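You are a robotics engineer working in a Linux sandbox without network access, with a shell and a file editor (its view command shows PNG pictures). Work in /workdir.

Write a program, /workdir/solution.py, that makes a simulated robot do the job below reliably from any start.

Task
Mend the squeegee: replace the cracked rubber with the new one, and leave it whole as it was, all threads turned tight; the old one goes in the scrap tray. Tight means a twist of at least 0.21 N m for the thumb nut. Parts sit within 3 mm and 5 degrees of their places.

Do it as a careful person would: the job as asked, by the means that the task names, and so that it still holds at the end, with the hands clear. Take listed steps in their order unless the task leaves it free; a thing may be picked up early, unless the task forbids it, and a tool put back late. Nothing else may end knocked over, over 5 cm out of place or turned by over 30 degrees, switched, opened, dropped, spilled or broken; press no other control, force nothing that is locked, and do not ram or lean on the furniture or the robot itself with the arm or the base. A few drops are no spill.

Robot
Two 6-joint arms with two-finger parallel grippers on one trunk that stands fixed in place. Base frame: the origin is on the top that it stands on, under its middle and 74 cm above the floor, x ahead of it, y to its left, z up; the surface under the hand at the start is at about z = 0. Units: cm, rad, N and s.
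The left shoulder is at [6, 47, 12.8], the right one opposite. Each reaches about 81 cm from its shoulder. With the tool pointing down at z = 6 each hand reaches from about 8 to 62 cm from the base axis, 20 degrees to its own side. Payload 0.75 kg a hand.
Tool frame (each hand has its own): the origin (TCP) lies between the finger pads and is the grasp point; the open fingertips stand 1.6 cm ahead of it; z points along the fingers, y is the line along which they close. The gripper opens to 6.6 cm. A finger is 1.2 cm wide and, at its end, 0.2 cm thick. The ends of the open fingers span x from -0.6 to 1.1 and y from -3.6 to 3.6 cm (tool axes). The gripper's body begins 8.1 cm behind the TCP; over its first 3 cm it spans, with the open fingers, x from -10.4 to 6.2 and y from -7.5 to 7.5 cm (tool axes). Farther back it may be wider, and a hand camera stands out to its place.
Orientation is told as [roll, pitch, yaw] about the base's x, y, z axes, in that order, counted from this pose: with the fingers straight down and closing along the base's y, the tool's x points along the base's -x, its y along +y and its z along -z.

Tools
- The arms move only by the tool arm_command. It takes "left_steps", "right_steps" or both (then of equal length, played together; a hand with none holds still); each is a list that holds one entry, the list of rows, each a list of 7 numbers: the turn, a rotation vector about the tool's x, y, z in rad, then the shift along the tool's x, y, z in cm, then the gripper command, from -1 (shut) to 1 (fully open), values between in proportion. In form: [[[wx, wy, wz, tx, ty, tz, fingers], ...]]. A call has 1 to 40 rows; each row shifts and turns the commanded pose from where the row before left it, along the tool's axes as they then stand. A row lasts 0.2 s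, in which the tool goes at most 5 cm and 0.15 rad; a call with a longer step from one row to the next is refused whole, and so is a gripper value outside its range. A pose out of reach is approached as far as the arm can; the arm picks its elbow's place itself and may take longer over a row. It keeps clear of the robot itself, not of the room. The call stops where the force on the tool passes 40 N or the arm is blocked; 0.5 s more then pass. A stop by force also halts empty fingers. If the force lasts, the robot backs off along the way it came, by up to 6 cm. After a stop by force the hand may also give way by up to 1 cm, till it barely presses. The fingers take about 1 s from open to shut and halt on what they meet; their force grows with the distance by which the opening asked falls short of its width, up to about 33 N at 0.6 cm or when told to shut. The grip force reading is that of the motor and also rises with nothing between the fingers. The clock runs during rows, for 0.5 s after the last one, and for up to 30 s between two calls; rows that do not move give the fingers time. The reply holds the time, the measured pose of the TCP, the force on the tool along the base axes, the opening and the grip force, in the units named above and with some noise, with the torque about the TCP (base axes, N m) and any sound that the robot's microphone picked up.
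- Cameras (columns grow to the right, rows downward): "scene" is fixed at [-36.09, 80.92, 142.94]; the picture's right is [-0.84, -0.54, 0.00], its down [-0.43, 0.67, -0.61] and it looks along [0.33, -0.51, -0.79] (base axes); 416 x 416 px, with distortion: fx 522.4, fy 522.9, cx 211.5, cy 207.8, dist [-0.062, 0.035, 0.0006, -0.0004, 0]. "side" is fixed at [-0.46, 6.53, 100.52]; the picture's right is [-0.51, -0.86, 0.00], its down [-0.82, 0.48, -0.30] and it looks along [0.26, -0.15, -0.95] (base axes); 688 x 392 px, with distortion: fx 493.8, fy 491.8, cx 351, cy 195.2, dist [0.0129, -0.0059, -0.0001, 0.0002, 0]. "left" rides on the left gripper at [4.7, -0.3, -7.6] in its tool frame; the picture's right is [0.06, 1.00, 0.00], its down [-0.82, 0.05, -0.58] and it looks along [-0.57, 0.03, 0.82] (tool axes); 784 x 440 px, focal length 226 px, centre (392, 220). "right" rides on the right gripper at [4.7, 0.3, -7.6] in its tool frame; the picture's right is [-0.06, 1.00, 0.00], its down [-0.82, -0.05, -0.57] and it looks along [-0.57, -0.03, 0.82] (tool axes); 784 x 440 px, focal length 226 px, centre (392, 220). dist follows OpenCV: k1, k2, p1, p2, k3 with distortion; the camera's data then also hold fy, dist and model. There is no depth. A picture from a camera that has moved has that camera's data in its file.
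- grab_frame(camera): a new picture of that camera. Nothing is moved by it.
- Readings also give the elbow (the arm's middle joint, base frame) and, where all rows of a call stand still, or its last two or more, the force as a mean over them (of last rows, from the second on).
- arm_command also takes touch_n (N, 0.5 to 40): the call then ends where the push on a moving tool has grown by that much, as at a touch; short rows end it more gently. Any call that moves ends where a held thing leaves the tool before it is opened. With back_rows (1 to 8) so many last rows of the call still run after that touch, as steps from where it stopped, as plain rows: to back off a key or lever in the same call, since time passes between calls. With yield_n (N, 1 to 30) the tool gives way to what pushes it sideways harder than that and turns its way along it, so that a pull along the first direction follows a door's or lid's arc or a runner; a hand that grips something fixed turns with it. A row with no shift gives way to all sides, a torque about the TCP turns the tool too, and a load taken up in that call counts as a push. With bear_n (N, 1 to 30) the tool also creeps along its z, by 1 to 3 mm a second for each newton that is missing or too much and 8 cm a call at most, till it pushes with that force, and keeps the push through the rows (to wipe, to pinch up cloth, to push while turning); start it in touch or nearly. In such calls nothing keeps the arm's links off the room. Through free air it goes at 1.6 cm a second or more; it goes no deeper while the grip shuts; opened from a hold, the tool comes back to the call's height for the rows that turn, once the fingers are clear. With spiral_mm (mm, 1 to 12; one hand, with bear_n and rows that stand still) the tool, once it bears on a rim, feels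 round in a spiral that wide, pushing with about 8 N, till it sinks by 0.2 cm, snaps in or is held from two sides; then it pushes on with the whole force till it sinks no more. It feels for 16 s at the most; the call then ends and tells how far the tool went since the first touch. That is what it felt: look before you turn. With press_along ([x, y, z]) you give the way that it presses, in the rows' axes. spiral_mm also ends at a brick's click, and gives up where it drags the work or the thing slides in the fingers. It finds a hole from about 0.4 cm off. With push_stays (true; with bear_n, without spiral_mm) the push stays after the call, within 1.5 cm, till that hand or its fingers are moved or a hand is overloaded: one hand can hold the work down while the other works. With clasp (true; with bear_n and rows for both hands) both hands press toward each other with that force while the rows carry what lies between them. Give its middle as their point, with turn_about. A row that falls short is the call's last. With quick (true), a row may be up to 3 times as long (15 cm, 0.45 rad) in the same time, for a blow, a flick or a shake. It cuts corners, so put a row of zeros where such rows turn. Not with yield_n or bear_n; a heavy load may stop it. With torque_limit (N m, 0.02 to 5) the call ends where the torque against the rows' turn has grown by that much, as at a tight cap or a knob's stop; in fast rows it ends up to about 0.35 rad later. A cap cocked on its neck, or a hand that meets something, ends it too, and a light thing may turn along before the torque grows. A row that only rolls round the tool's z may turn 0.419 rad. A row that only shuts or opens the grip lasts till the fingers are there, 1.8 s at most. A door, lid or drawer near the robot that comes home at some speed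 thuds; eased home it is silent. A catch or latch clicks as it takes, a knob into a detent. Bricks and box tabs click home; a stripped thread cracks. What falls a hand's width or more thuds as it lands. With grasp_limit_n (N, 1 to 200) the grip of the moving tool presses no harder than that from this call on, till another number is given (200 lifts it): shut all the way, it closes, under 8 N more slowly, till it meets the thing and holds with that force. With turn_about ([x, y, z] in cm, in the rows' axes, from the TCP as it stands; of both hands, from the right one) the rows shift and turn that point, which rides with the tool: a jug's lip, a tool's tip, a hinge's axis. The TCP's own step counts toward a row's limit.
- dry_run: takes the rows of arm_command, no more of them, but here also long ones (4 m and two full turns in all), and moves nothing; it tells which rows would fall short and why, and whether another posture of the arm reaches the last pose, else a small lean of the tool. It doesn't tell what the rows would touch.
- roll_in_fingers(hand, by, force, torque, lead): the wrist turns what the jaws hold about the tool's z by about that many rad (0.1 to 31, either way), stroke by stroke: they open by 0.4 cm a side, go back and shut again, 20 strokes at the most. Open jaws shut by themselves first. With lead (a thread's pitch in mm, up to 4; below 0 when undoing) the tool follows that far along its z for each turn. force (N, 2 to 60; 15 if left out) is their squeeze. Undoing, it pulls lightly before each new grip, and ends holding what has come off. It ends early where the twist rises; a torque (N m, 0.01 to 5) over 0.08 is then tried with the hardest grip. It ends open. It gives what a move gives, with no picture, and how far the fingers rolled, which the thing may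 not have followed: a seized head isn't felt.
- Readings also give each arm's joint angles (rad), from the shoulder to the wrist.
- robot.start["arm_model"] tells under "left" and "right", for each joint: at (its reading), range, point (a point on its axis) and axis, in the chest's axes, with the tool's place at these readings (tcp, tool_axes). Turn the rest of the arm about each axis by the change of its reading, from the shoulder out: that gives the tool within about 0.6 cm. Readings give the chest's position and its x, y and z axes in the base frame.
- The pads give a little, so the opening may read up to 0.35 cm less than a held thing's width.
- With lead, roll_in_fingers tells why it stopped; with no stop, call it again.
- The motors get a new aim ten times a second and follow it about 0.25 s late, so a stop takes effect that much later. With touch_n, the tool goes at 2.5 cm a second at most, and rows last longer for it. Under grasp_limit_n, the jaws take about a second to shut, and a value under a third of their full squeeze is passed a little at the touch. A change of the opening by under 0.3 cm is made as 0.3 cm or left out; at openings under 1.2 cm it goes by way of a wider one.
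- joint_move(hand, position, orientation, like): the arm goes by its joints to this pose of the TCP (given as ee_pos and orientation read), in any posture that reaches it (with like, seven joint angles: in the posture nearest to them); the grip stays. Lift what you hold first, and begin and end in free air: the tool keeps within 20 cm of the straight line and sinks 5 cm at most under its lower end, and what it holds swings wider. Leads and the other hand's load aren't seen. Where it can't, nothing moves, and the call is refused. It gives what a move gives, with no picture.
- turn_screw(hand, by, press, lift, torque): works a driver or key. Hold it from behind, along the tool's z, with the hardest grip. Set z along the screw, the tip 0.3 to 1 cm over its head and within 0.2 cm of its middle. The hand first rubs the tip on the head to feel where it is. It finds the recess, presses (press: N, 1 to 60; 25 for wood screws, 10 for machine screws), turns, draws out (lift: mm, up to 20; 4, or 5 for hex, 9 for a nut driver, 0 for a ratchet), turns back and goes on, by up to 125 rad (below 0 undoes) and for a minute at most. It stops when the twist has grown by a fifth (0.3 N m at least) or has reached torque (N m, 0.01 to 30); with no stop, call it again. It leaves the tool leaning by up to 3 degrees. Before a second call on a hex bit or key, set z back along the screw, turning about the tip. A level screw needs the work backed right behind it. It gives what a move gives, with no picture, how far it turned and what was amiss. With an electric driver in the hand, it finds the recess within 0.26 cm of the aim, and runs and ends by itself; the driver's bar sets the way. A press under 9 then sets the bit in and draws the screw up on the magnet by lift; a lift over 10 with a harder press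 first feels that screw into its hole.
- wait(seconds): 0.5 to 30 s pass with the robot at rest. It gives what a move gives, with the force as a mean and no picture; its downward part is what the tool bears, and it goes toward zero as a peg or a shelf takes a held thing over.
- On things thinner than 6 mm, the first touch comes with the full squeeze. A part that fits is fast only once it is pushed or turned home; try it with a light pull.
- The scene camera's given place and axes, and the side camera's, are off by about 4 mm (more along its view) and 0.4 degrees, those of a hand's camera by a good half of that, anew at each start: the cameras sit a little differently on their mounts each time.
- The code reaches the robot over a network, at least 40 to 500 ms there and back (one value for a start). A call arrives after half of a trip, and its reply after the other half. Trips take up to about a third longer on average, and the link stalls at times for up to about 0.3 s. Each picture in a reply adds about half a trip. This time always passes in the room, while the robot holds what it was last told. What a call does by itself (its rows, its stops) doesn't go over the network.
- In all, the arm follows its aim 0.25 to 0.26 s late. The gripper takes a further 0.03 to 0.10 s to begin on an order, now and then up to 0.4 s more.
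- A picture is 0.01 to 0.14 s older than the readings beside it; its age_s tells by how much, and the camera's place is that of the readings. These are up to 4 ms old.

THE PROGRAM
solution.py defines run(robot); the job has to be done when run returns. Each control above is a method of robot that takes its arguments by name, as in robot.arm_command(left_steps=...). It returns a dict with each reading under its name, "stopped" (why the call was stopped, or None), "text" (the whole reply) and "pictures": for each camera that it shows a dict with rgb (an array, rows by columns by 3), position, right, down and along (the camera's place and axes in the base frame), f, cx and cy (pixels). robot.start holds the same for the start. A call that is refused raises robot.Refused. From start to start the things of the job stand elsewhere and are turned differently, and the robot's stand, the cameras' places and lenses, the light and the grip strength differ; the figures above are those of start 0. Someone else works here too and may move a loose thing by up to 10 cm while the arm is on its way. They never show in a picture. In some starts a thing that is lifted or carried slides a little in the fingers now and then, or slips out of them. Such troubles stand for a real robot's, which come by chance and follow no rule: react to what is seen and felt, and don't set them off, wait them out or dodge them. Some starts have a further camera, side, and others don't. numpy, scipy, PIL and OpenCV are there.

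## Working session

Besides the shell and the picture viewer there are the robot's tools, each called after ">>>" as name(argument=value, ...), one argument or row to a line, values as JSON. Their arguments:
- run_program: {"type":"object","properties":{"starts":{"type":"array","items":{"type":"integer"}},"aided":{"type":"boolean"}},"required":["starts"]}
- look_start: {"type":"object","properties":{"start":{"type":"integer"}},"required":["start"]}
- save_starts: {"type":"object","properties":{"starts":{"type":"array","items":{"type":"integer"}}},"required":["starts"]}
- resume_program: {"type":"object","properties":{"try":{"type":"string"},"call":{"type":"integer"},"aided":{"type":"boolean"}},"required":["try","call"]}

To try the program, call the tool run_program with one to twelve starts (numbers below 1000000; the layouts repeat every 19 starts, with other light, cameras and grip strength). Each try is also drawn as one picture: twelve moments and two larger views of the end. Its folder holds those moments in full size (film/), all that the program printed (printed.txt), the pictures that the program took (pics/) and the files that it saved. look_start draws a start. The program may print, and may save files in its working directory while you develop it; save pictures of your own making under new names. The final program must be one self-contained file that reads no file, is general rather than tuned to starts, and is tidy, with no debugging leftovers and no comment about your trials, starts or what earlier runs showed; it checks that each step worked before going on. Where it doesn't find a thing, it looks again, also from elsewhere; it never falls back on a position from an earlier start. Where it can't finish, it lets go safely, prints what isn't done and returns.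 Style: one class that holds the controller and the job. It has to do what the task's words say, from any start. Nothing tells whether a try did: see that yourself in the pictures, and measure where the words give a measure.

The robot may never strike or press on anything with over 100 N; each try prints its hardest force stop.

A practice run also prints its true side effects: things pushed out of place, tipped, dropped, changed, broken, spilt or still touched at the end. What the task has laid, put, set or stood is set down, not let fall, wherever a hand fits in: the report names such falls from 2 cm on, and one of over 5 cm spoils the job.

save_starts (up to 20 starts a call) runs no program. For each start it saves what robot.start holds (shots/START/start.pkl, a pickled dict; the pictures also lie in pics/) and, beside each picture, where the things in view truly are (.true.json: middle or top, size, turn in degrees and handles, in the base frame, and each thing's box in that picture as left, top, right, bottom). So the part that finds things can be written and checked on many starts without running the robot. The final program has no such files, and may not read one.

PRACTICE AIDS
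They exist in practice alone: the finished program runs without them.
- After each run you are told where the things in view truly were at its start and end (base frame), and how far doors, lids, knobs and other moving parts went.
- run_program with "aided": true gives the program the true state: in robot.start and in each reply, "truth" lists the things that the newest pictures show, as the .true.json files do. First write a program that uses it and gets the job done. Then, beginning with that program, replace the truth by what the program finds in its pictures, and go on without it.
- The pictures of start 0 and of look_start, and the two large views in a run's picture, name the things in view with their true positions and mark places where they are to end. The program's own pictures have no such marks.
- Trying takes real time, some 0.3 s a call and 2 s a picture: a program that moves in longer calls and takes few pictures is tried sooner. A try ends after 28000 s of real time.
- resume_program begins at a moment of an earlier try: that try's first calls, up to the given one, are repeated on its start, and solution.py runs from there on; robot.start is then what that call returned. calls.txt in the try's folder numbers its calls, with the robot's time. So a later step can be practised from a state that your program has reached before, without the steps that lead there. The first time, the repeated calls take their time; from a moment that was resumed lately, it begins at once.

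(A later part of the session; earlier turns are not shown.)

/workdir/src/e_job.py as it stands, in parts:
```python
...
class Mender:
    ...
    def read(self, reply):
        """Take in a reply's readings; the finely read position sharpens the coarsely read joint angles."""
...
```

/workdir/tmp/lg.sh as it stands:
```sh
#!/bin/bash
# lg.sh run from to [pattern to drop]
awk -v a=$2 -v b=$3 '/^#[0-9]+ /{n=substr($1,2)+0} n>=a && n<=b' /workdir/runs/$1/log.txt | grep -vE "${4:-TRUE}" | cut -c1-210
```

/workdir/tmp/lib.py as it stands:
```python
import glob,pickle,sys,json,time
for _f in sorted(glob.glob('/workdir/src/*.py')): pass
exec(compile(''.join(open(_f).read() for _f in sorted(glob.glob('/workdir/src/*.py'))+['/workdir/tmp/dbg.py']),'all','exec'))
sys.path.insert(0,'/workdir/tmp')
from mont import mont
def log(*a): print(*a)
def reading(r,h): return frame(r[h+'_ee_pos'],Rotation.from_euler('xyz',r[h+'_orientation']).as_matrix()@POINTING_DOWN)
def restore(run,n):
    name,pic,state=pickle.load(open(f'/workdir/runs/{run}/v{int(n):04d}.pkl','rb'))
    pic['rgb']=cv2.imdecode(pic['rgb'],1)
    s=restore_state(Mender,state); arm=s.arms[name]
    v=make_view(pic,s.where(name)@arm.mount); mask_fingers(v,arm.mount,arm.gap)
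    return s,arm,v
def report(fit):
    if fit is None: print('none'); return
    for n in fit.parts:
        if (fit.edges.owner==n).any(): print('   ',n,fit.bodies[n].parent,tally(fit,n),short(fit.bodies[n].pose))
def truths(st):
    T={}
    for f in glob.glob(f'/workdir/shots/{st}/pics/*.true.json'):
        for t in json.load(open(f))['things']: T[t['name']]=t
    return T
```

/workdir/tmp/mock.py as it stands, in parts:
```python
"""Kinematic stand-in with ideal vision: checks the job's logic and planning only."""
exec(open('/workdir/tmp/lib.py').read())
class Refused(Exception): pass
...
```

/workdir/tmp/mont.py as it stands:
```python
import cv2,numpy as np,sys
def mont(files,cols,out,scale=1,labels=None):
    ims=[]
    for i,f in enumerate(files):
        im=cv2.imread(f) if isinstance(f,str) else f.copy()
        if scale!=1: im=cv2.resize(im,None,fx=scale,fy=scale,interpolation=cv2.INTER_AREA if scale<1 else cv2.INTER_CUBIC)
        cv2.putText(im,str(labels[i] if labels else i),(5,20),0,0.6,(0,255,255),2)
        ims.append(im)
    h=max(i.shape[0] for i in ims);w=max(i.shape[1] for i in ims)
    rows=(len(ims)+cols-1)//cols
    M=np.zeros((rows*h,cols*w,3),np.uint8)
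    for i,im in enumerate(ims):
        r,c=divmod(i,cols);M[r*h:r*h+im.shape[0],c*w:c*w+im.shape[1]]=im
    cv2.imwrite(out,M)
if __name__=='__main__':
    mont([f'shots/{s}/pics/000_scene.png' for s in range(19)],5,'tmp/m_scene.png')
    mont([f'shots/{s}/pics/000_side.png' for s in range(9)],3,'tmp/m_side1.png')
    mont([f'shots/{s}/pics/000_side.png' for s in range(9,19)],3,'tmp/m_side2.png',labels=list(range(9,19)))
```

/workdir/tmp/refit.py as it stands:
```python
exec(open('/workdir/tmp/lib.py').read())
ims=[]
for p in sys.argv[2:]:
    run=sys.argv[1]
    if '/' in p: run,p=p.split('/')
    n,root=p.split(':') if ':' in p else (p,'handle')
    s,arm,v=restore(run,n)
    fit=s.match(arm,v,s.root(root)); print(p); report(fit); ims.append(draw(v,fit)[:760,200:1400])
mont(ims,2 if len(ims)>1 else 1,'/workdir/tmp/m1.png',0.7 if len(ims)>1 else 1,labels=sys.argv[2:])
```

```bash
cd /workdir; tmp/lg.sh 026_start105 279 300 'TRUE (scrap|cracked|thumb|lid|clamp)|^     to|^#[0-9]+ t=' | cut -c1-150 | head -24; echo ...; tmp/lg.sh 026_start105 368 380 'TRUE (scrap|cracked|thumb|lid|new)|^     to' | cut -c1-170; echo ...;  tmp/lg.sh 026_start105 707 718 'TRUE (scrap|cracked|thumb|lid|clamp)|^     to|^#[0-9]+ t=' | cut -c1-190
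```

```text
#284 grab right
      TRUE squeegee handle [20.2, -27.3, 2.2] -96.0 0 [0.0, 4.3]
      TRUE new rubber [54.1, -35.9, 4.6] -172.0 1 [4.0, 5.3]
   fit right  {'new': '85/85+55/57'} tool [ 0.  0.  0.  0. -0.  0.]
       new right [0.04, -0.01, 1.78, 179.95, 0.28, 0.18]
== slip_on right new @284
== peek right new handle .. @284
#287 grab right
      TRUE squeegee handle [20.2, -27.3, 2.2] -96.0 0 [0.0, 4.3]
      TRUE new rubber [19.5, -31.2, 7.4] -96.0 2 [6.8, 8.1]
   fit right  {'new': '85/85+54/57'} tool [ 0.  0.  0. -0. -0.  0.]
       new right [0.03, -0.01, 1.75, -179.91, 0.49, 0.17]
== sight right handle @287
#288 grab right
      TRUE squeegee handle [20.2, -27.3, 2.2] -96.0 0 [0.0, 4.3]
      TRUE new rubber [19.5, -31.2, 7.4] -96.0 2 [6.8, 8.0]
   fit handle  {'handle': '0/0+0/0', 'new': '85/85+54/57'} tool [ 0. -0.  0. -0.  0. -0.]
   -> False
!! TROUBLE in peek the squeegee isn't where it was
== recover @288
== free_spot right new () @288
#289 grab scene
#290 grab side
   -> [42.0, -31.0, 0.0, 0.0, 0.0, -95.6]
...
#368 t=671.8 r 6  pos [20.68, -30.12, 6.62] q6 2.592 F [-0.2, 1.0, -4.5] Tz 0.05 gap 2.41 33.3   
#369 grab right
      TRUE squeegee handle [20.2, -27.3, 2.2] -96.0 0 [0.0, 4.3]
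      TRUE clamp strip [20.9, -26.9, 5.3] 85.0 1 [4.8, 5.7]
   fit handle  {'handle': '31/31+0/1', 'new': '25/25+0/1', 'strip': '53/62+24/28'} tool [ 0.01  0.02 -0.06 -0.    0.    0.  ]
       handle None [21.37, -26.76, -0.0, -0.0, -0.01, 84.66]
       new handle [-0.0, -1.35, 0.9, -0.0, -0.01, -0.24]
       strip right [3.1, 0.02, 1.98, 179.81, 0.24, 0.49] on handle [-0.11, 0.1, 5.01, 0.23, -0.02, 0.23]
#370 t=674.2 r 5  pos [20.71, -30.07, 6.22] q6 2.602 F [-0.2, -2.1, -2.7] Tz 0.0 gap 2.41 32.7   
#371 t=676.1 r 5  pos [20.73, -29.92, 6.38] q6 2.604 F [-0.6, -0.1, -2.9] Tz 0.06 gap 2.41 33.0   
#372 t=678.0 r 5  pos [20.75, -30.03, 6.27] q6 2.602 F [1.7, -0.7, -1.5] Tz -0.03 gap 2.41 32.8   
#373 grab right
      TRUE squeegee handle [20.2, -27.3, 2.2] -96.0 0 [0.0, 4.3]
      TRUE clamp strip [21.0, -26.8, 4.9] 84.0 0 [4.5, 5.3]
   fit handle  {'handle': '31/31+0/2', 'new': '25/25+0/1', 'strip': '56/62+26/28'} tool [ 0.    0.   -0.03  0.    0.   -0.  ]
       handle None [21.37, -26.75, -0.0, -0.0, -0.01, 84.63]
       new handle [-0.0, -1.37, 0.9, -0.0, -0.01, -0.22]
       strip right [3.09, 0.02, 1.99, 179.78, 0.21, 0.51] on handle [-0.02, 0.02, 4.65, 0.1, -0.02, -0.2]
== sinks right strip .. @373
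#374 t=681.0 r 8  pos [20.74, -29.95, 5.37] q6 2.609 F [2.7, 2.6, -1.9] Tz -0.03 gap 2.41 33.3   
#375 grab right
      TRUE squeegee handle [20.2, -27.3, 2.2] -96.0 0 [0.0, 4.3]
      TRUE clamp strip [21.0, -26.7, 4.0] 84.0 0 [3.6, 4.4]
   fit handle  {'handle': '29/29+5/18', 'new': '24/24+0/2', 'strip': '59/63+26/28'} tool [-0.01  0.   -0.03  0.   -0.   -0.  ]
!! TROUBLE in sinks the squeegee doesn't show where it should be
== recover @375
#376 t=683.7 r 6  pos [20.65, -29.97, 8.25] q6 2.62 F [-1.3, -3.6, -3.2] Tz 0.01 gap 2.41 32.9   
== free_spot right strip () @376
#377 grab scene
#378 grab side
   -> [32.0, -17.0, 0.0, 0.0, 0.0, 83.79]
== set_down right strip .. @378
#379 t=687.6 r 8  pos [31.41, -20.01, 8.42] q6 2.573 F [-2.0, -2.7, -1.6] Tz -0.04 gap 2.41 33.1   
#380 grab right
      TRUE squeegee handle [20.2, -27.3, 2.2] -96.0 0 [0.0, 4.3]
      TRUE clamp strip [31.7, -16.8, 7.0] 84.0 1 [6.5, 7.5]
   fit right  {'strip': '47/64+24/28'} tool [ 0.  0.  0. -0.  0. -0.]
       strip right [3.04, 0.01, 2.06, 179.78, 0.02, 0.48]
...
== inspect handle @707
== sight right handle @709
#710 grab right
      TRUE squeegee handle [21.0, -26.6, 2.2] -95.0 0 [0.0, 4.3]
      TRUE new rubber [16.4, -26.4, 1.3] -94.0 0 [0.9, 1.8]
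   fit handle  {'handle': '49/51+52/57', 'new': '4/4+26/26', 'strip': '90/90+16/16', 'nut0': '0/0+72/74', 'nut1': '0/0+73/74'} tool [ 0.    0.03 -0.04 -0.    0.    0.  ]
   fit handle guess {'handle': '49/51+51/57', 'new': '4/4+26/26', 'strip': '90/90+16/16', 'nut0': '0/0+72/74', 'nut1': '0/0+72/74'} tool [-0.02  0.03 -0.04 -0.01  0.    0.  ]
   fit handle guess {'handle': '0/0+14/67', 'new': '51/113+1/6', 'strip': '2/71+0/5', 'nut0': '0/0+2/67', 'nut1': '0/0+3/48'} tool [-0.02  0.01 -0.05 -0.   -0.    0.  ]
       handle None [18.12, -26.42, -0.0, 0.04, -0.07, -94.4]
       new handle [0.1, -1.35, 0.91, -0.01, -0.05, 0.13]
       strip handle [-0.05, 0.09, 1.79, 0.01, 0.03, -0.07]
       nut0 handle [-5.0, -0.0, 2.61, -0.0, -0.02, 0.0]
       nut1 handle [5.0, -0.0, 2.57, -0.0, 0.01, -0.0]
   -> True
#711 grab right
      TRUE squeegee handle [21.0, -26.6, 2.2] -95.0 0 [0.0, 4.3]
      TRUE new rubber [16.4, -26.4, 1.3] -94.0 0 [0.9, 1.8]
   fit handle  {'handle': '50/51+51/57', 'new': '3/3+26/26', 'strip': '90/90+16/16', 'nut0': '0/0+73/74', 'nut1': '0/0+73/74'} tool [ 0.    0.02 -0.02 -0.    0.    0.  ]
!! TROUBLE in inspect the new rubber doesn't show where it should be
== recover @711
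== inspect handle @711
== sight right handle @713
#714 grab right
      TRUE squeegee handle [21.0, -26.6, 2.2] -95.0 0 [0.0, 4.3]
      TRUE new rubber [16.4, -26.4, 1.3] -94.0 0 [0.9, 1.8]
   fit handle  {'handle': '51/51+55/60', 'new': '60/60+20/20', 'strip': '89/90+16/16', 'nut0': '0/0+73/74', 'nut1': '0/0+72/74'} tool [ 0.01  0.01  0.   -0.    0.    0.  ]
   fit handle guess {'handle': '51/51+55/60', 'new': '60/60+20/20', 'strip': '89/90+16/16', 'nut0': '0/0+73/74', 'nut1': '0/0+72/74'} tool [-0.02  0.02  0.   -0.01  0.    0.  ]
   fit handle guess {'handle': '0/0+15/72', 'new': '53/113+1/6', 'strip': '2/74+0/6', 'nut0': '0/0+0/61', 'nut1': '0/0+2/56'} tool [-0.02 -0.   -0.03 -0.   -0.    0.  ]
       handle None [18.13, -26.39, -0.0, 0.04, -0.07, -94.38]
       new handle [0.1, -1.34, 0.91, -0.02, -0.05, 0.19]
       strip handle [-0.06, 0.09, 1.79, 0.01, 0.03, -0.02]
       nut0 handle [-5.0, -0.0, 2.61, -0.0, -0.01, 0.0]
       nut1 handle [5.0, 0.0, 2.58, -0.0, -0.0, -0.0]
   -> True
#715 grab right
      TRUE squeegee handle [21.0, -26.6, 2.2] -95.0 0 [0.0, 4.3]
      TRUE new rubber [16.4, -26.4, 1.3] -94.0 0 [0.9, 1.8]
   fit handle  {'handle': '51/51+55/60', 'new': '60/60+20/20', 'strip': '89/90+15/16', 'nut0': '0/0+72/74', 'nut1': '0/0+73/74'} tool [ 0.01  0.01  0.01 -0.    0.    0.  ]
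       handle None [18.13, -26.37, -0.0, 0.04, -0.08, -94.39]
       new handle [0.1, -1.34, 0.91, -0.02, -0.05, 0.2]
       strip handle [-0.06, 0.09, 1.79, 0.01, 0.04, 0.0]
       nut0 handle [-5.0, -0.0, 2.6, -0.0, -0.01, 0.0]
       nut1 handle [5.0, 0.0, 2.59, -0.0, 0.0, -0.0]
#716 grab right
      TRUE squeegee handle [21.0, -26.6, 2.2] -95.0 0 [0.0, 4.3]
      TRUE new rubber [16.4, -26.4, 1.3] -94.0 0 [0.9, 1.8]
   fit handle  {'handle': '51/51+55/60', 'new': '60/60+20/20', 'strip': '89/90+15/16', 'nut0': '0/0+71/74', 'nut1': '0/0+72/74'} tool [ 0.    0.01  0.01 -0.    0.    0.  ]
       handle None [18.12, -26.35, -0.0, 0.05, -0.08, -94.4]
       new handle [0.09, -1.34, 0.91, -0.02, -0.05, 0.21]
       strip handle [-0.06, 0.09, 1.79, 0.01, 0.04, 0.0]
       nut0 handle [-5.0, -0.0, 2.6, -0.0, -0.01, 0.0]
       nut1 handle [5.0, 0.0, 2.59, -0.0, 0.0, -0.0]
#717 grab right
      TRUE squeegee handle [21.0, -26.6, 2.2] -95.0 0 [0.0, 4.3]
      TRUE new rubber [16.4, -26.4, 1.3] -94.0 0 [0.9, 1.8]
   fit handle  {'handle': '51/51+55/60', 'new': '60/60+20/20', 'strip': '89/90+15/16', 'nut0': '0/0+72/74', 'nut1': '0/0+72/74'} tool [ 0.    0.01  0.01 -0.    0.    0.  ]
       handle None [18.12, -26.34, -0.0, 0.05, -0.08, -94.41]
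       new handle [0.09, -1.34, 0.91, -0.01, -0.05, 0.22]
       strip handle [-0.06, 0.09, 1.79, 0.01, 0.04, 0.01]
       nut0 handle [-5.0, -0.0, 2.61, -0.0, -0.01, 0.0]
       nut1 handle [5.0, 0.0, 2.59, -0.0, 0.0, -0.0]
#718 grab right
      TRUE squeegee handle [21.0, -26.6, 2.2] -95.0 0 [0.0, 4.3]
      TRUE new rubber [16.4, -26.4, 1.3] -94.0 0 [0.9, 1.8]
   fit handle  {'handle': '50/50+53/60', 'new': '60/60+20/20', 'strip': '90/90+14/16', 'nut0': '0/0+72/74', 'nut1': '0/0+70/74'} tool [ 0.    0.01  0.01 -0.    0.    0.  ]
       handle None [18.12, -26.33, -0.0, 0.05, -0.08, -94.43]
       new handle [0.1, -1.34, 0.91, -0.01, -0.05, 0.23]
       strip handle [-0.06, 0.09, 1.79, 0.01, 0.04, 0.02]
       nut0 handle [-5.0, 0.0, 2.61, -0.0, -0.01, 0.0]
       nut1 handle [5.0, 0.0, 2.59, -0.0, 0.0, -0.0]
== inspect tray @718
```

```bash
cd /workdir; python tmp/refit.py 026_start105 288 375 026_start109/259 026_start109/300 >/dev/null
```

```text
(no output)
```

View /workdir/tmp/m1.png

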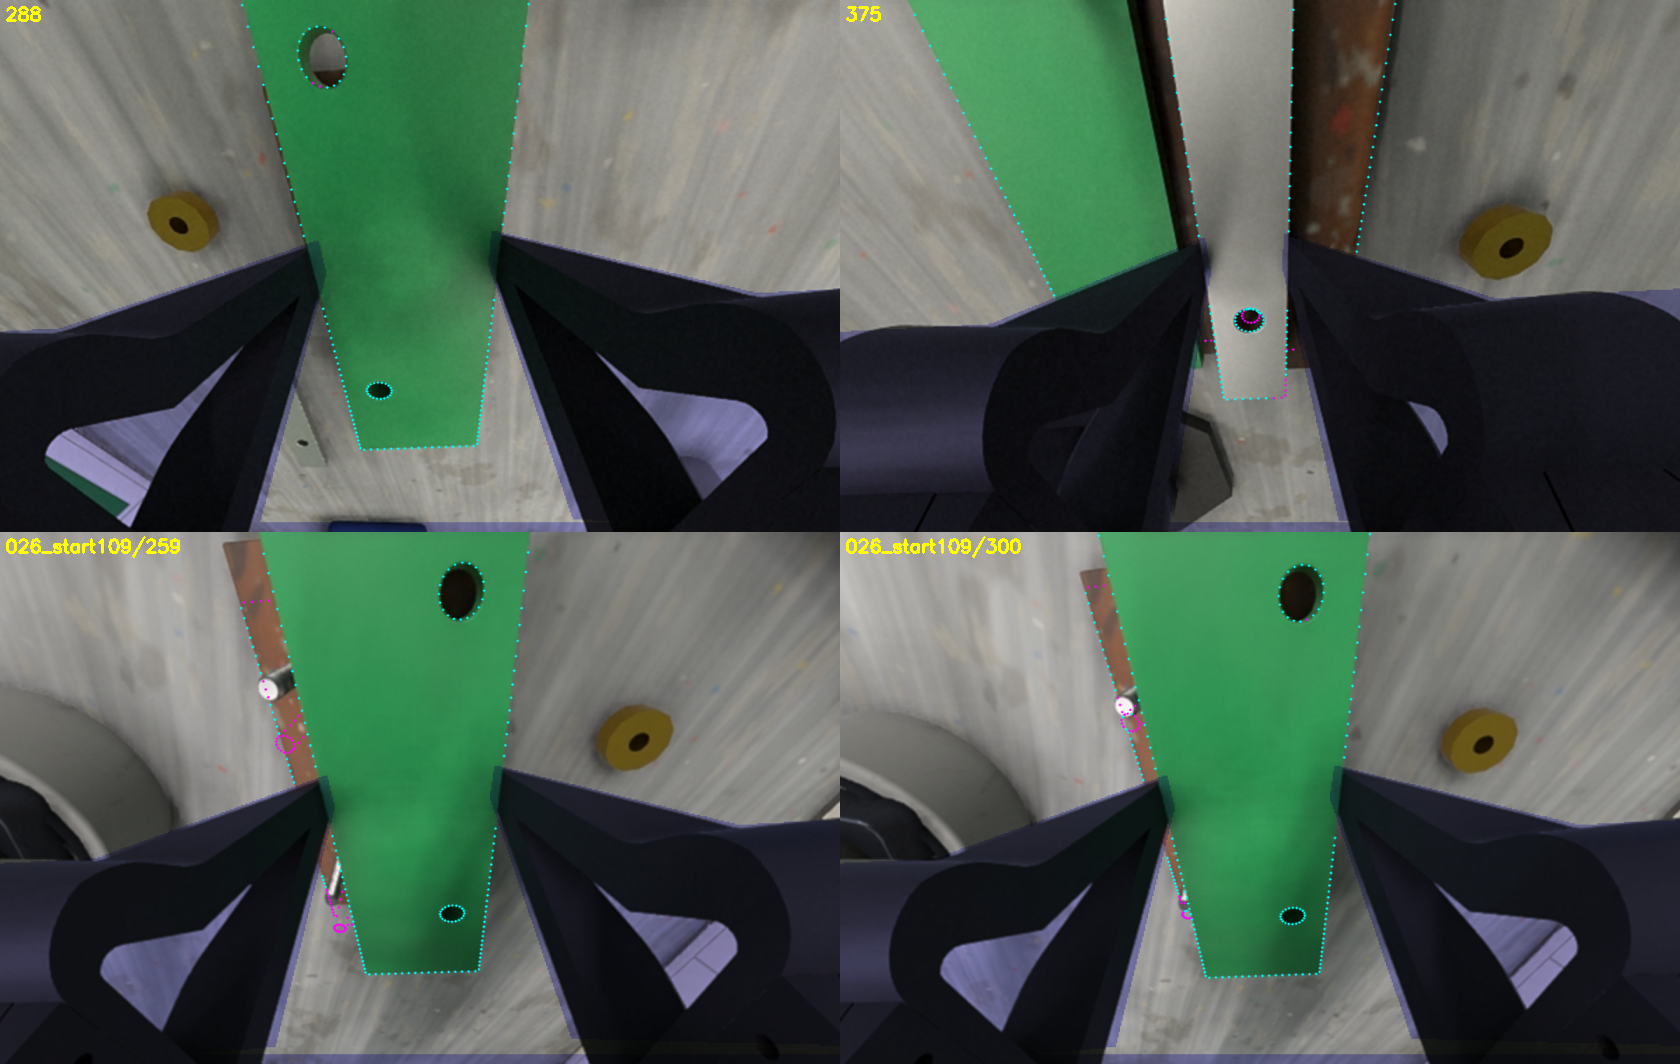

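```bash
cd /workdir; grep -E "TRUE thumb" runs/026_start118/log.txt | awk '{k=$(NF-2); if(k!=p[NR%2]) print; p[NR%2]=k}' | tail -12;  tmp/lg.sh 026_start118 466 497 'TRUE (scrap|cracked|lid|clamp|new)|^     to|^       (new|strip)' | cut -c1-180
```

```text
      TRUE thumb nut [31.8, -10.1, 0.8] 50.0 0 [0.0, 1.5]
      TRUE thumb nut [27.4, 15.3, 0.8] -165.0 180 [0.0, 1.5]
      TRUE thumb nut [24.0, 13.6, 7.1] -169.0 163 [5.9, 8.3]
      TRUE thumb nut [24.1, 13.2, 0.8] -171.0 180 [0.0, 1.5]
      TRUE thumb nut [23.6, 13.5, 7.5] -167.0 179 [6.7, 8.3]
      TRUE thumb nut [23.5, 13.4, 0.8] -167.0 180 [0.0, 1.5]
      TRUE thumb nut [29.4, 8.7, 7.4] -166.0 179 [6.7, 8.2]
      TRUE thumb nut [30.8, 6.9, 3.4] -165.0 180 [2.6, 4.1]
      TRUE thumb nut [31.9, -10.4, 5.7] 50.0 1 [5.0, 6.5]
      TRUE thumb nut [30.1, -5.4, 7.4] 58.0 0 [6.6, 8.1]
      TRUE thumb nut [30.2, -3.5, 5.9] 54.0 1 [5.1, 6.7]
      TRUE thumb nut [30.2, -3.4, 5.0] 54.0 0 [4.2, 5.7]
#466 grab left
      TRUE squeegee handle [36.3, 4.9, 2.2] -54.0 0 [0.0, 4.3]
      TRUE thumb nut [30.8, 7.0, 4.9] -167.0 179 [4.1, 5.7]
      TRUE thumb nut [31.8, -10.1, 0.8] 50.0 0 [0.0, 1.5]
   fit handle  {'handle': '19/19+31/45', 'new': '18/18+20/20', 'strip': '87/98+14/30', 'nut0': '0/0+28/47'} tool [-0.   -0.    0.05 -0.   -0.    0.  ]
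       handle None [33.21, 2.66, 0.01, -0.15, 0.11, -53.51]
       nut0 left [0.05, 0.01, 2.27, -179.69, -0.61, 180.0] on handle [-5.05, 0.0, 3.62, -0.19, 0.2, -0.12]
#467 t=754.5 l 5  pos [30.64, 6.2, 5.41] q6 0.098 F [0.9, -2.3, -1.1] Tz -0.01 gap 2.48 32.9   
#468 grab left
      TRUE squeegee handle [36.3, 4.9, 2.2] -54.0 0 [0.0, 4.3]
      TRUE thumb nut [30.8, 6.9, 4.7] -167.0 179 [3.9, 5.5]
      TRUE thumb nut [31.8, -10.1, 0.8] 50.0 0 [0.0, 1.5]
   fit handle  {'handle': '19/19+27/45', 'new': '18/18+20/20', 'strip': '88/99+15/30', 'nut0': '0/0+29/47'} tool [ 0.    0.    0.03 -0.   -0.    0.  ]
       handle None [33.21, 2.64, 0.01, -0.16, 0.11, -53.5]
       nut0 left [0.06, 0.01, 2.25, -179.67, -0.76, 180.0] on handle [-5.01, -0.02, 3.39, 0.25, 0.22, -0.11]
   -> True
#469 t=756.4 l 5  pos [30.59, 6.32, 5.22] q6 0.098 F [-3.8, 7.6, -4.0] Tz -0.03 gap 2.48 32.9   
#470 t=757.4 l 2  pos [30.6, 6.32, 5.24] q6 0.098 F [-1.0, 0.1, -1.2] Tz -0.02 gap 2.48 33.0   
#471 t=758.8 l 3  pos [30.6, 6.31, 5.26] q6 0.098 F [-1.7, 1.9, -1.6] Tz -0.03 gap 3.88 0.1   
#472 t=760.9 l 7  pos [30.61, 6.41, 8.19] q6 0.098 F [2.4, -4.6, -1.3] Tz 0.0 gap 3.88 0.1   
#473 grab left
      TRUE squeegee handle [36.3, 4.9, 2.2] -54.0 0 [0.0, 4.3]
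      TRUE thumb nut [30.8, 6.9, 3.4] -165.0 180 [2.6, 4.1]
      TRUE thumb nut [31.8, -10.1, 0.8] 50.0 0 [0.0, 1.5]
   fit handle  {'handle': '20/20+57/71', 'new': '37/37+24/24', 'strip': '99/106+12/30', 'nut0': '0/0+59/66'} tool [-0.   -0.   -0.02  0.   -0.   -0.  ]
       handle None [33.13, 2.64, 0.01, -0.15, 0.11, -53.64]
       nut0 handle [-5.0, -0.01, 2.21, 0.02, 0.01, -0.0]
== screw_down nut0 @473
== stroke_range nut0 @473
   -> ['left', np.float64(-2.85), np.float64(2.85)]
== approach left nut0 1.8109896737243412 @473
#474 t=762.4 l 3  pos [30.62, 6.42, 8.2] q6 0.098 F [1.9, -4.0, 0.0] Tz 0.02 gap 3.88 0.1   
#475 t=768.1 l 24  pos [35.54, 1.98, 12.77] q6 2.812 F [5.2, -7.4, 2.7] Tz 0.01 gap 3.88 0.2   
== sight left handle @475
#476 grab left
      TRUE squeegee handle [36.3, 4.9, 2.2] -54.0 0 [0.0, 4.3]
      TRUE thumb nut [30.8, 6.9, 3.4] -165.0 180 [2.6, 4.1]
      TRUE thumb nut [31.8, -10.1, 0.8] 50.0 0 [0.0, 1.5]
   fit handle  {'handle': '42/42+56/70', 'new': '54/57+0/0', 'strip': '88/89+22/22', 'nut0': '0/0+29/32'} tool [ 0.07 -0.03  0.01  0.    0.    0.  ]
   fit handle guess {'handle': '41/41+56/69', 'new': '54/58+0/0', 'strip': '88/89+22/22', 'nut0': '0/0+29/32'} tool [-0.01 -0.    0.02  0.    0.    0.  ]
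   fit handle guess {'handle': '43/43+8/51', 'new': '43/66+10/21', 'strip': '0/107+5/29', 'nut0': '0/0+0/67'} tool [ 0.01 -0.    0.04 -0.    0.    0.  ]
       handle None [33.08, 2.7, 0.01, -0.15, 0.11, -53.45]
       nut0 handle [-5.0, -0.0, 2.03, 0.01, -0.0, 0.0]
   -> True
#477 t=771.1 l 8  pos [30.48, 6.31, 8.18] q6 2.85 F [0.7, -3.9, -1.6] Tz 0.02 gap 3.88 0.1   
#478 t=772.7 l 5  pos [30.42, 6.41, 7.49] q6 2.85 F [-3.3, 5.9, -3.1] Tz 0.04 gap 3.88 0.1   
#479 grab left
      TRUE squeegee handle [36.3, 4.9, 2.2] -54.0 0 [0.0, 4.3]
      TRUE thumb nut [30.8, 6.9, 3.4] -165.0 180 [2.6, 4.1]
      TRUE thumb nut [31.8, -10.1, 0.8] 50.0 0 [0.0, 1.5]
   fit handle  {'handle': '30/31+33/36', 'new': '31/31+0/0', 'strip': '60/61+8/8', 'nut0': '0/0+58/66'} tool [ 0.01 -0.    0.05  0.   -0.    0.  ]
       handle None [33.07, 2.76, 0.01, -0.15, 0.11, -53.49]
       nut0 handle [-5.0, -0.0, 2.0, 0.01, -0.0, -0.0]
#480 t=775.0 l 7  pos [30.57, 6.4, 3.8] q6 2.843 F [0.8, -2.3, -0.5] Tz -0.02 gap 3.88 0.0   
#481 grab left
      TRUE squeegee handle [36.3, 4.9, 2.2] -54.0 0 [0.0, 4.3]
      TRUE thumb nut [30.8, 6.9, 3.4] -165.0 180 [2.6, 4.1]
      TRUE thumb nut [31.8, -10.1, 0.8] 50.0 0 [0.0, 1.5]
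   fit handle  {'handle': '24/24+34/34', 'new': '24/24+0/0', 'strip': '51/51+8/8', 'nut0': '0/0+52/64'} tool [ 0.01  0.01  0.04  0.   -0.    0.  ]
       handle None [33.07, 2.81, 0.01, -0.16, 0.11, -53.5]
       nut0 handle [-5.0, -0.0, 2.02, 0.01, -0.0, -0.0]
#482 t=776.8 l 3  pos [30.6, 6.39, 3.82] q6 2.845 F [0.7, -2.0, 1.0] Tz 0.03 gap 2.69 32.4   
#483 t=778.0 l 3  pos [30.61, 6.37, 3.79] q6 2.843 F [0.4, -2.6, 11.6] Tz 0.04 gap 2.69 33.1   
#484 t=779.3 l 38 {'torque_limit': 0.15} pos [30.58, 6.34, 3.77] q6 2.576 F [2.5, -4.8, 3.3] Tz -0.01 gap 2.69 33.2 STOP stopped in row 4 (left hand): the torque grew by the amount
#485 t=780.4 l 2  pos [30.58, 6.34, 3.78] q6 2.583 F [3.4, -5.4, 2.9] Tz -0.01 gap 2.69 33.1   
#486 t=781.8 l 3  pos [30.59, 6.32, 3.76] q6 2.583 F [3.0, -5.0, 2.1] Tz -0.02 gap 3.88 0.2   
#487 t=782.6 l 1  pos [30.59, 6.33, 3.75] q6 2.847 F [-0.2, -0.4, 0.1] Tz -0.04 gap 3.88 0.1   
#488 grab left
      TRUE squeegee handle [34.1, 2.0, 2.2] -89.0 0 [0.0, 4.3]
      TRUE thumb nut [30.8, 6.9, 3.4] 173.0 180 [2.6, 4.1]
      TRUE thumb nut [31.8, -10.1, 0.8] 50.0 0 [0.0, 1.5]
   fit handle  {'handle': '2/24+19/33', 'new': '0/24+0/0', 'strip': '1/56+0/8', 'nut0': '0/0+51/67'} tool [-0.   -0.01  0.01 -0.    0.   -0.  ]
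!! TROUBLE in screw_down the first thumb nut doesn't show where it should be
== recover @488
#489 t=785.1 l 8  pos [30.6, 6.44, 8.18] q6 2.859 F [-1.5, 3.0, -1.5] Tz -0.01 gap 3.88 0.0   
== screw_down nut0 @489
== stroke_range nut0 @489
   -> ['left', np.float64(-2.85), np.float64(2.85)]
== approach left nut0 1.8112726947952174 @489
#490 t=786.4 l 3  pos [30.61, 6.44, 8.2] q6 2.859 F [-2.1, 2.4, -2.1] Tz -0.02 gap 3.88 0.1   
#491 t=788.6 l 8  pos [35.29, 2.09, 12.75] q6 2.812 F [2.8, -3.3, 1.0] Tz 0.0 gap 3.88 0.0   
== sight left handle @491
#492 grab left
      TRUE squeegee handle [34.1, 2.0, 2.2] -89.0 0 [0.0, 4.3]
      TRUE thumb nut [30.8, 6.9, 3.4] 173.0 180 [2.6, 4.1]
      TRUE thumb nut [31.8, -10.1, 0.8] 50.0 0 [0.0, 1.5]
   fit handle  {'handle': '0/42+10/73', 'new': '1/43+0/0', 'strip': '4/90+2/20', 'nut0': '0/0+31/35'} tool [-0.   -0.    0.03  0.   -0.    0.  ]
   fit handle guess {'handle': '24/24+42/46', 'new': '84/99+10/12', 'strip': '95/96+21/21', 'nut0': '0/0+30/35'} tool [ 0.01  0.01  0.03  0.   -0.   -0.  ]
   fit handle guess {'handle': '38/38+10/71', 'new': '37/45+6/6', 'strip': '3/99+6/20', 'nut0': '0/0+0/66'} tool [ 0.03  0.04 -0.05 -0.    0.    0.  ]
       handle None [30.2, 1.78, 0.0, -0.0, -0.0, -88.96]
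       nut0 handle [-5.0, 0.0, 1.99, -0.01, 0.0, -0.0]
   -> True
#493 t=791.6 l 8  pos [30.55, 6.36, 8.53] q6 2.848 F [2.9, -4.3, 1.0] Tz 0.01 gap 3.88 0.2   
#494 t=793.3 l 5  pos [30.52, 6.4, 7.58] q6 2.845 F [-0.1, 0.1, -0.4] Tz 0.0 gap 3.88 0.1   
#495 grab left
      TRUE squeegee handle [34.1, 2.0, 2.2] -89.0 0 [0.0, 4.3]
      TRUE thumb nut [30.8, 6.9, 3.4] 173.0 180 [2.6, 4.1]
      TRUE thumb nut [31.8, -10.1, 0.8] 50.0 0 [0.0, 1.5]
   fit handle  {'handle': '28/28+23/26', 'new': '45/52+9/9', 'strip': '59/60+8/8', 'nut0': '0/0+53/66'} tool [ 0.02 -0.03 -0.03  0.01  0.    0.  ]
       handle None [30.22, 1.79, 0.0, -0.02, -0.01, -88.93]
       nut0 handle [-5.0, 0.01, 2.02, -0.04, -0.0, 0.0]
#496 t=795.6 l 7  pos [30.49, 6.3, 3.9] q6 2.841 F [-2.8, 3.1, -1.4] Tz 0.0 gap 3.88 0.1   
#497 grab left
      TRUE squeegee handle [34.1, 2.0, 2.2] -89.0 0 [0.0, 4.3]
      TRUE thumb nut [30.8, 6.9, 3.4] 173.0 180 [2.6, 4.1]
      TRUE thumb nut [31.8, -10.1, 0.8] 50.0 0 [0.0, 1.5]
   fit handle  {'handle': '26/26+21/21', 'new': '40/45+9/9', 'strip': '57/57+8/8', 'nut0': '0/0+53/67'} tool [ 0.01 -0.01  0.    0.    0.   -0.  ]
       handle None [30.23, 1.8, 0.0, -0.03, -0.01, -88.99]
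       nut0 handle [-5.0, 0.01, 2.06, -0.05, -0.01, 0.0]
```

```bash
cd /workdir; tmp/lg.sh 026_start118 498 595 'TRUE (scrap|cracked|lid|clamp|new)|^     to|^       (new|strip|handle)|fit|grab|31.8, -10.1| [0-9]+  pos' | cut -c1-150 | awk '/TRUE squeegee/{h=$(NF-3)} /TRUE thumb/{printf "  H %s N %s %s %s%s ",h,$(NF-3),$(NF-2),$(NF-1),$NF} /nut0 handle/{print "est",$5} /^#|^==|^!!|->/{print}' | sed 's/pos.*q6/q6/' | head -70; grep -E "TRUE thumb" runs/026_start118/log.txt | tail -2
python - <<'E'
exec(open('/workdir/tmp/lib.py').read())
ims=[]
for n in (377,380,382,387,390,392,418,459,462,476,481,497):
    try: name,pic,state=pickle.load(open(f'/workdir/runs/026_start118/v{n:04d}.pkl','rb'))
    except Exception as e: print(n,'none'); continue
    im=cv2.imdecode(pic['rgb'],1)[...,::-1].copy(); im=cv2.resize(im[60:300,280:520],None,fx=2,fy=2,interpolation=cv2.INTER_CUBIC); cv2.putText(im,str(n),(5,20),0,.7,(0,255,255),2); ims.append(im)
mont(ims,4,'/workdir/tmp/m1.png',1)
E
```

```text
#500 t=800.0 l 38 {'torque_limit': 0.15} q6 2.77 F [3.3, -6.0, 3.7] Tz -0.26 gap 2.52 32.7 STOP stopped in row 3 (left hand): 
  H -82.0 N 167.0 180 [2.6,4.1] est 2.02,
== nip_up left 2.85 @507
   -> False
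  H -82.0 N 127.0 180 [2.6,4.1] est 2.06,
#531 t=843.8 l 38 {'torque_limit': 0.15} q6 -2.834 F [-0.9, 4.1, 5.6] Tz 0.08 gap 2.48 33.2   
  H -82.0 N 161.0 180 [2.6,4.1] est 2.16,
#538 t=866.5 l 39 {'torque_limit': 0.15} q6 -2.838 F [0.9, -2.1, 7.8] Tz 0.11 gap 2.52 33.0   
  H -82.0 N -156.0 180 [2.6,4.1] est 2.17,
#545 t=884.6 l 39 {'torque_limit': 0.15} q6 -0.578 F [0.7, 0.9, 3.1] Tz -0.02 gap 2.52 33.3 STOP stopped in row 25 (left hand)
  H -83.0 N 85.0 180 [2.6,4.1] est 2.54,
== nip_up left 2.85 @552
   -> False
  H -83.0 N 35.0 180 [2.6,4.1] est 2.07,
#577 t=922.3 l 38 {'torque_limit': 0.15} q6 2.684 F [1.8, -3.0, 0.9] Tz -0.18 gap 2.52 32.7 STOP stopped in row 3 (left hand):
  H -88.0 N 26.0 180 [2.6,4.1] est 2.08,
== nip_up left 2.85 @582
   -> True
== deliver nut1 @595
== plan nut1 .. @595
   -> right 0.93 shift 0 cost 0.4 0.0 True
== approach right nut1 0.9331152499346564 0 @595
      TRUE thumb nut [34.9, 5.4, 3.3] -25.0 180 [2.6, 4.1]
      TRUE thumb nut [33.6, -4.6, 3.3] -27.0 0 [2.6, 4.1]
377 none
380 none
387 none
392 none
418 none
```

View /workdir/tmp/m1.png

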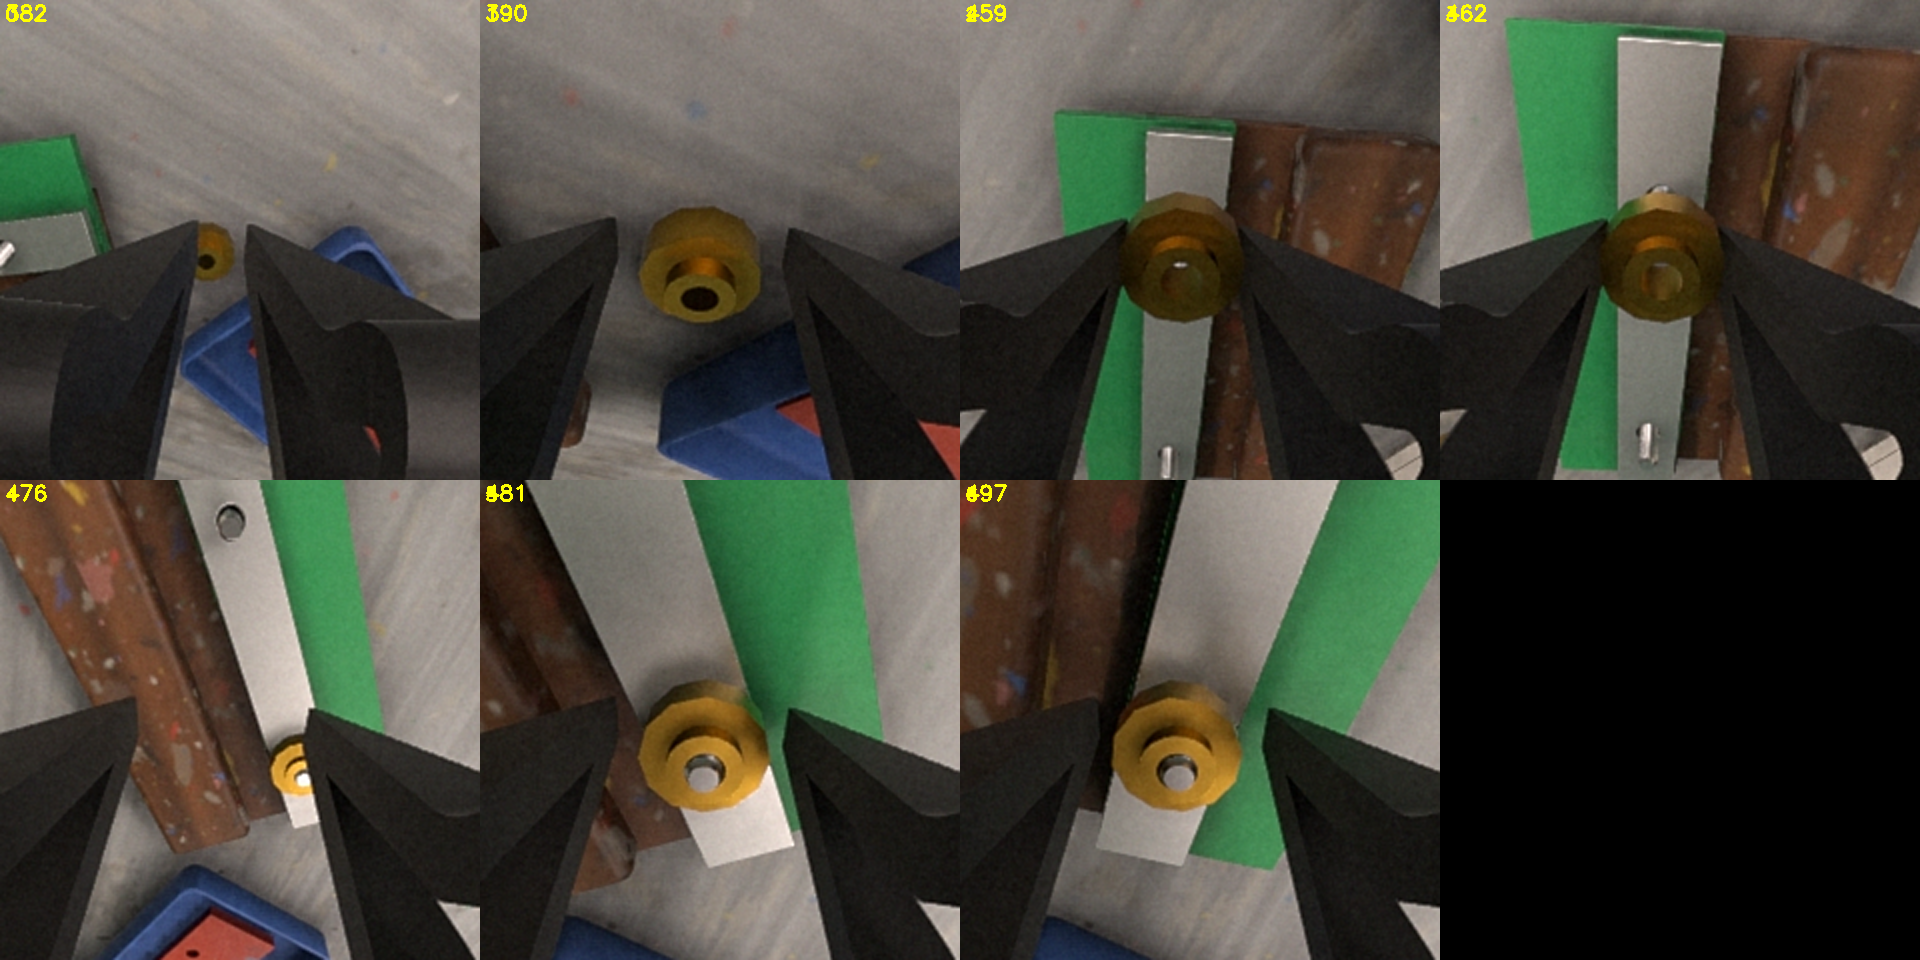

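```bash
cd /workdir; tmp/lg.sh 026_start111 235 300 'TRUE|^     to|^#[0-9]+ t=|grab|fit|^       ' | cut -c1-150; grep -l "== lose" runs/01[5-9]*/log.txt runs/02*/log.txt | while read f; do echo $f $(grep "== lose" $f | tr '\n' ' '); done; python - <<'E'
import pickle,numpy as np
s=pickle.load(open('/workdir/shots/7/start.pkl','rb'))
m=s['arm_model']['right']
for k in ('at','range','point','axis'): print(k,np.round(m[k],2).tolist())
print(m['tcp'])
E
```

```text
== deliver new @235
== plan new .. @235
   -> right 4.14 shift -3 cost 3.7 3.0 True
== approach right new 4.14401607302383 -3 @235
== sight right new @238
   -> True
== slip_on right new @249
== peek right new handle .. @249
== sight right handle @252
   -> True
!! TROUBLE in slip_on a place is out of the right arm's reach
== recover @254
== free_spot right new () @254
   -> [41.0, -17.0, 0.0, 0.0, 0.0, 102.4]
== set_down right new .. @256
== deliver new @264
== plan new .. @264
   -> right 1.78 shift 0 cost 0.0 412.2 False
== approach right new 1.7827441993314324 0 @264
== sight right new @266
   -> True
== free_spot right new .. @275
   -> [14.0, -7.0, 0.0, 0.0, 0.0, 102.01]
== set_down right new .. @277
== deliver new @286
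== plan new .. @286
   -> left 4.93 shift 0 cost 0.6 0.2 True
== approach left new 4.925668262593244 0 @286
== sight left new @289
   -> True
== slip_on left new @298
== peek left new handle .. @298
runs/017_start29/log.txt == lose new @283
runs/017_start37/log.txt == lose strip @174
runs/026_start102/log.txt == lose nut1 @445
runs/026_start118/log.txt == lose new @245 == lose new @265 == lose nut0 @378 == lose nut0 @419
at [0.72, 0.15, 0.0, 1.41, -0.0, 1.58, 0.71]
range [[-3.05, 3.05], [-1.82, 1.22], [0.0, 0.0], [0.03, 3.11], [-3.05, 3.05], [-1.83, 2.2], [-3.05, 3.05]]
point [[6.0, -47.0, -4.8], [6.0, -47.0, 0.0], [6.0, -47.0, 0.0], [13.94, -40.1, 28.72], [29.03, -26.98, 28.76], [36.57, -20.41, 28.78], [36.49, -20.51, 18.31]]
axis [[0.0, 0.0, 1.0], [-0.66, 0.75, 0.0], [0.0, 0.0, 0.0], [-0.66, 0.75, 0.0], [0.75, 0.66, 0.0], [-0.66, 0.75, -0.0], [-0.01, -0.01, -1.0]]
[36.42, -20.6, 8.81]
```

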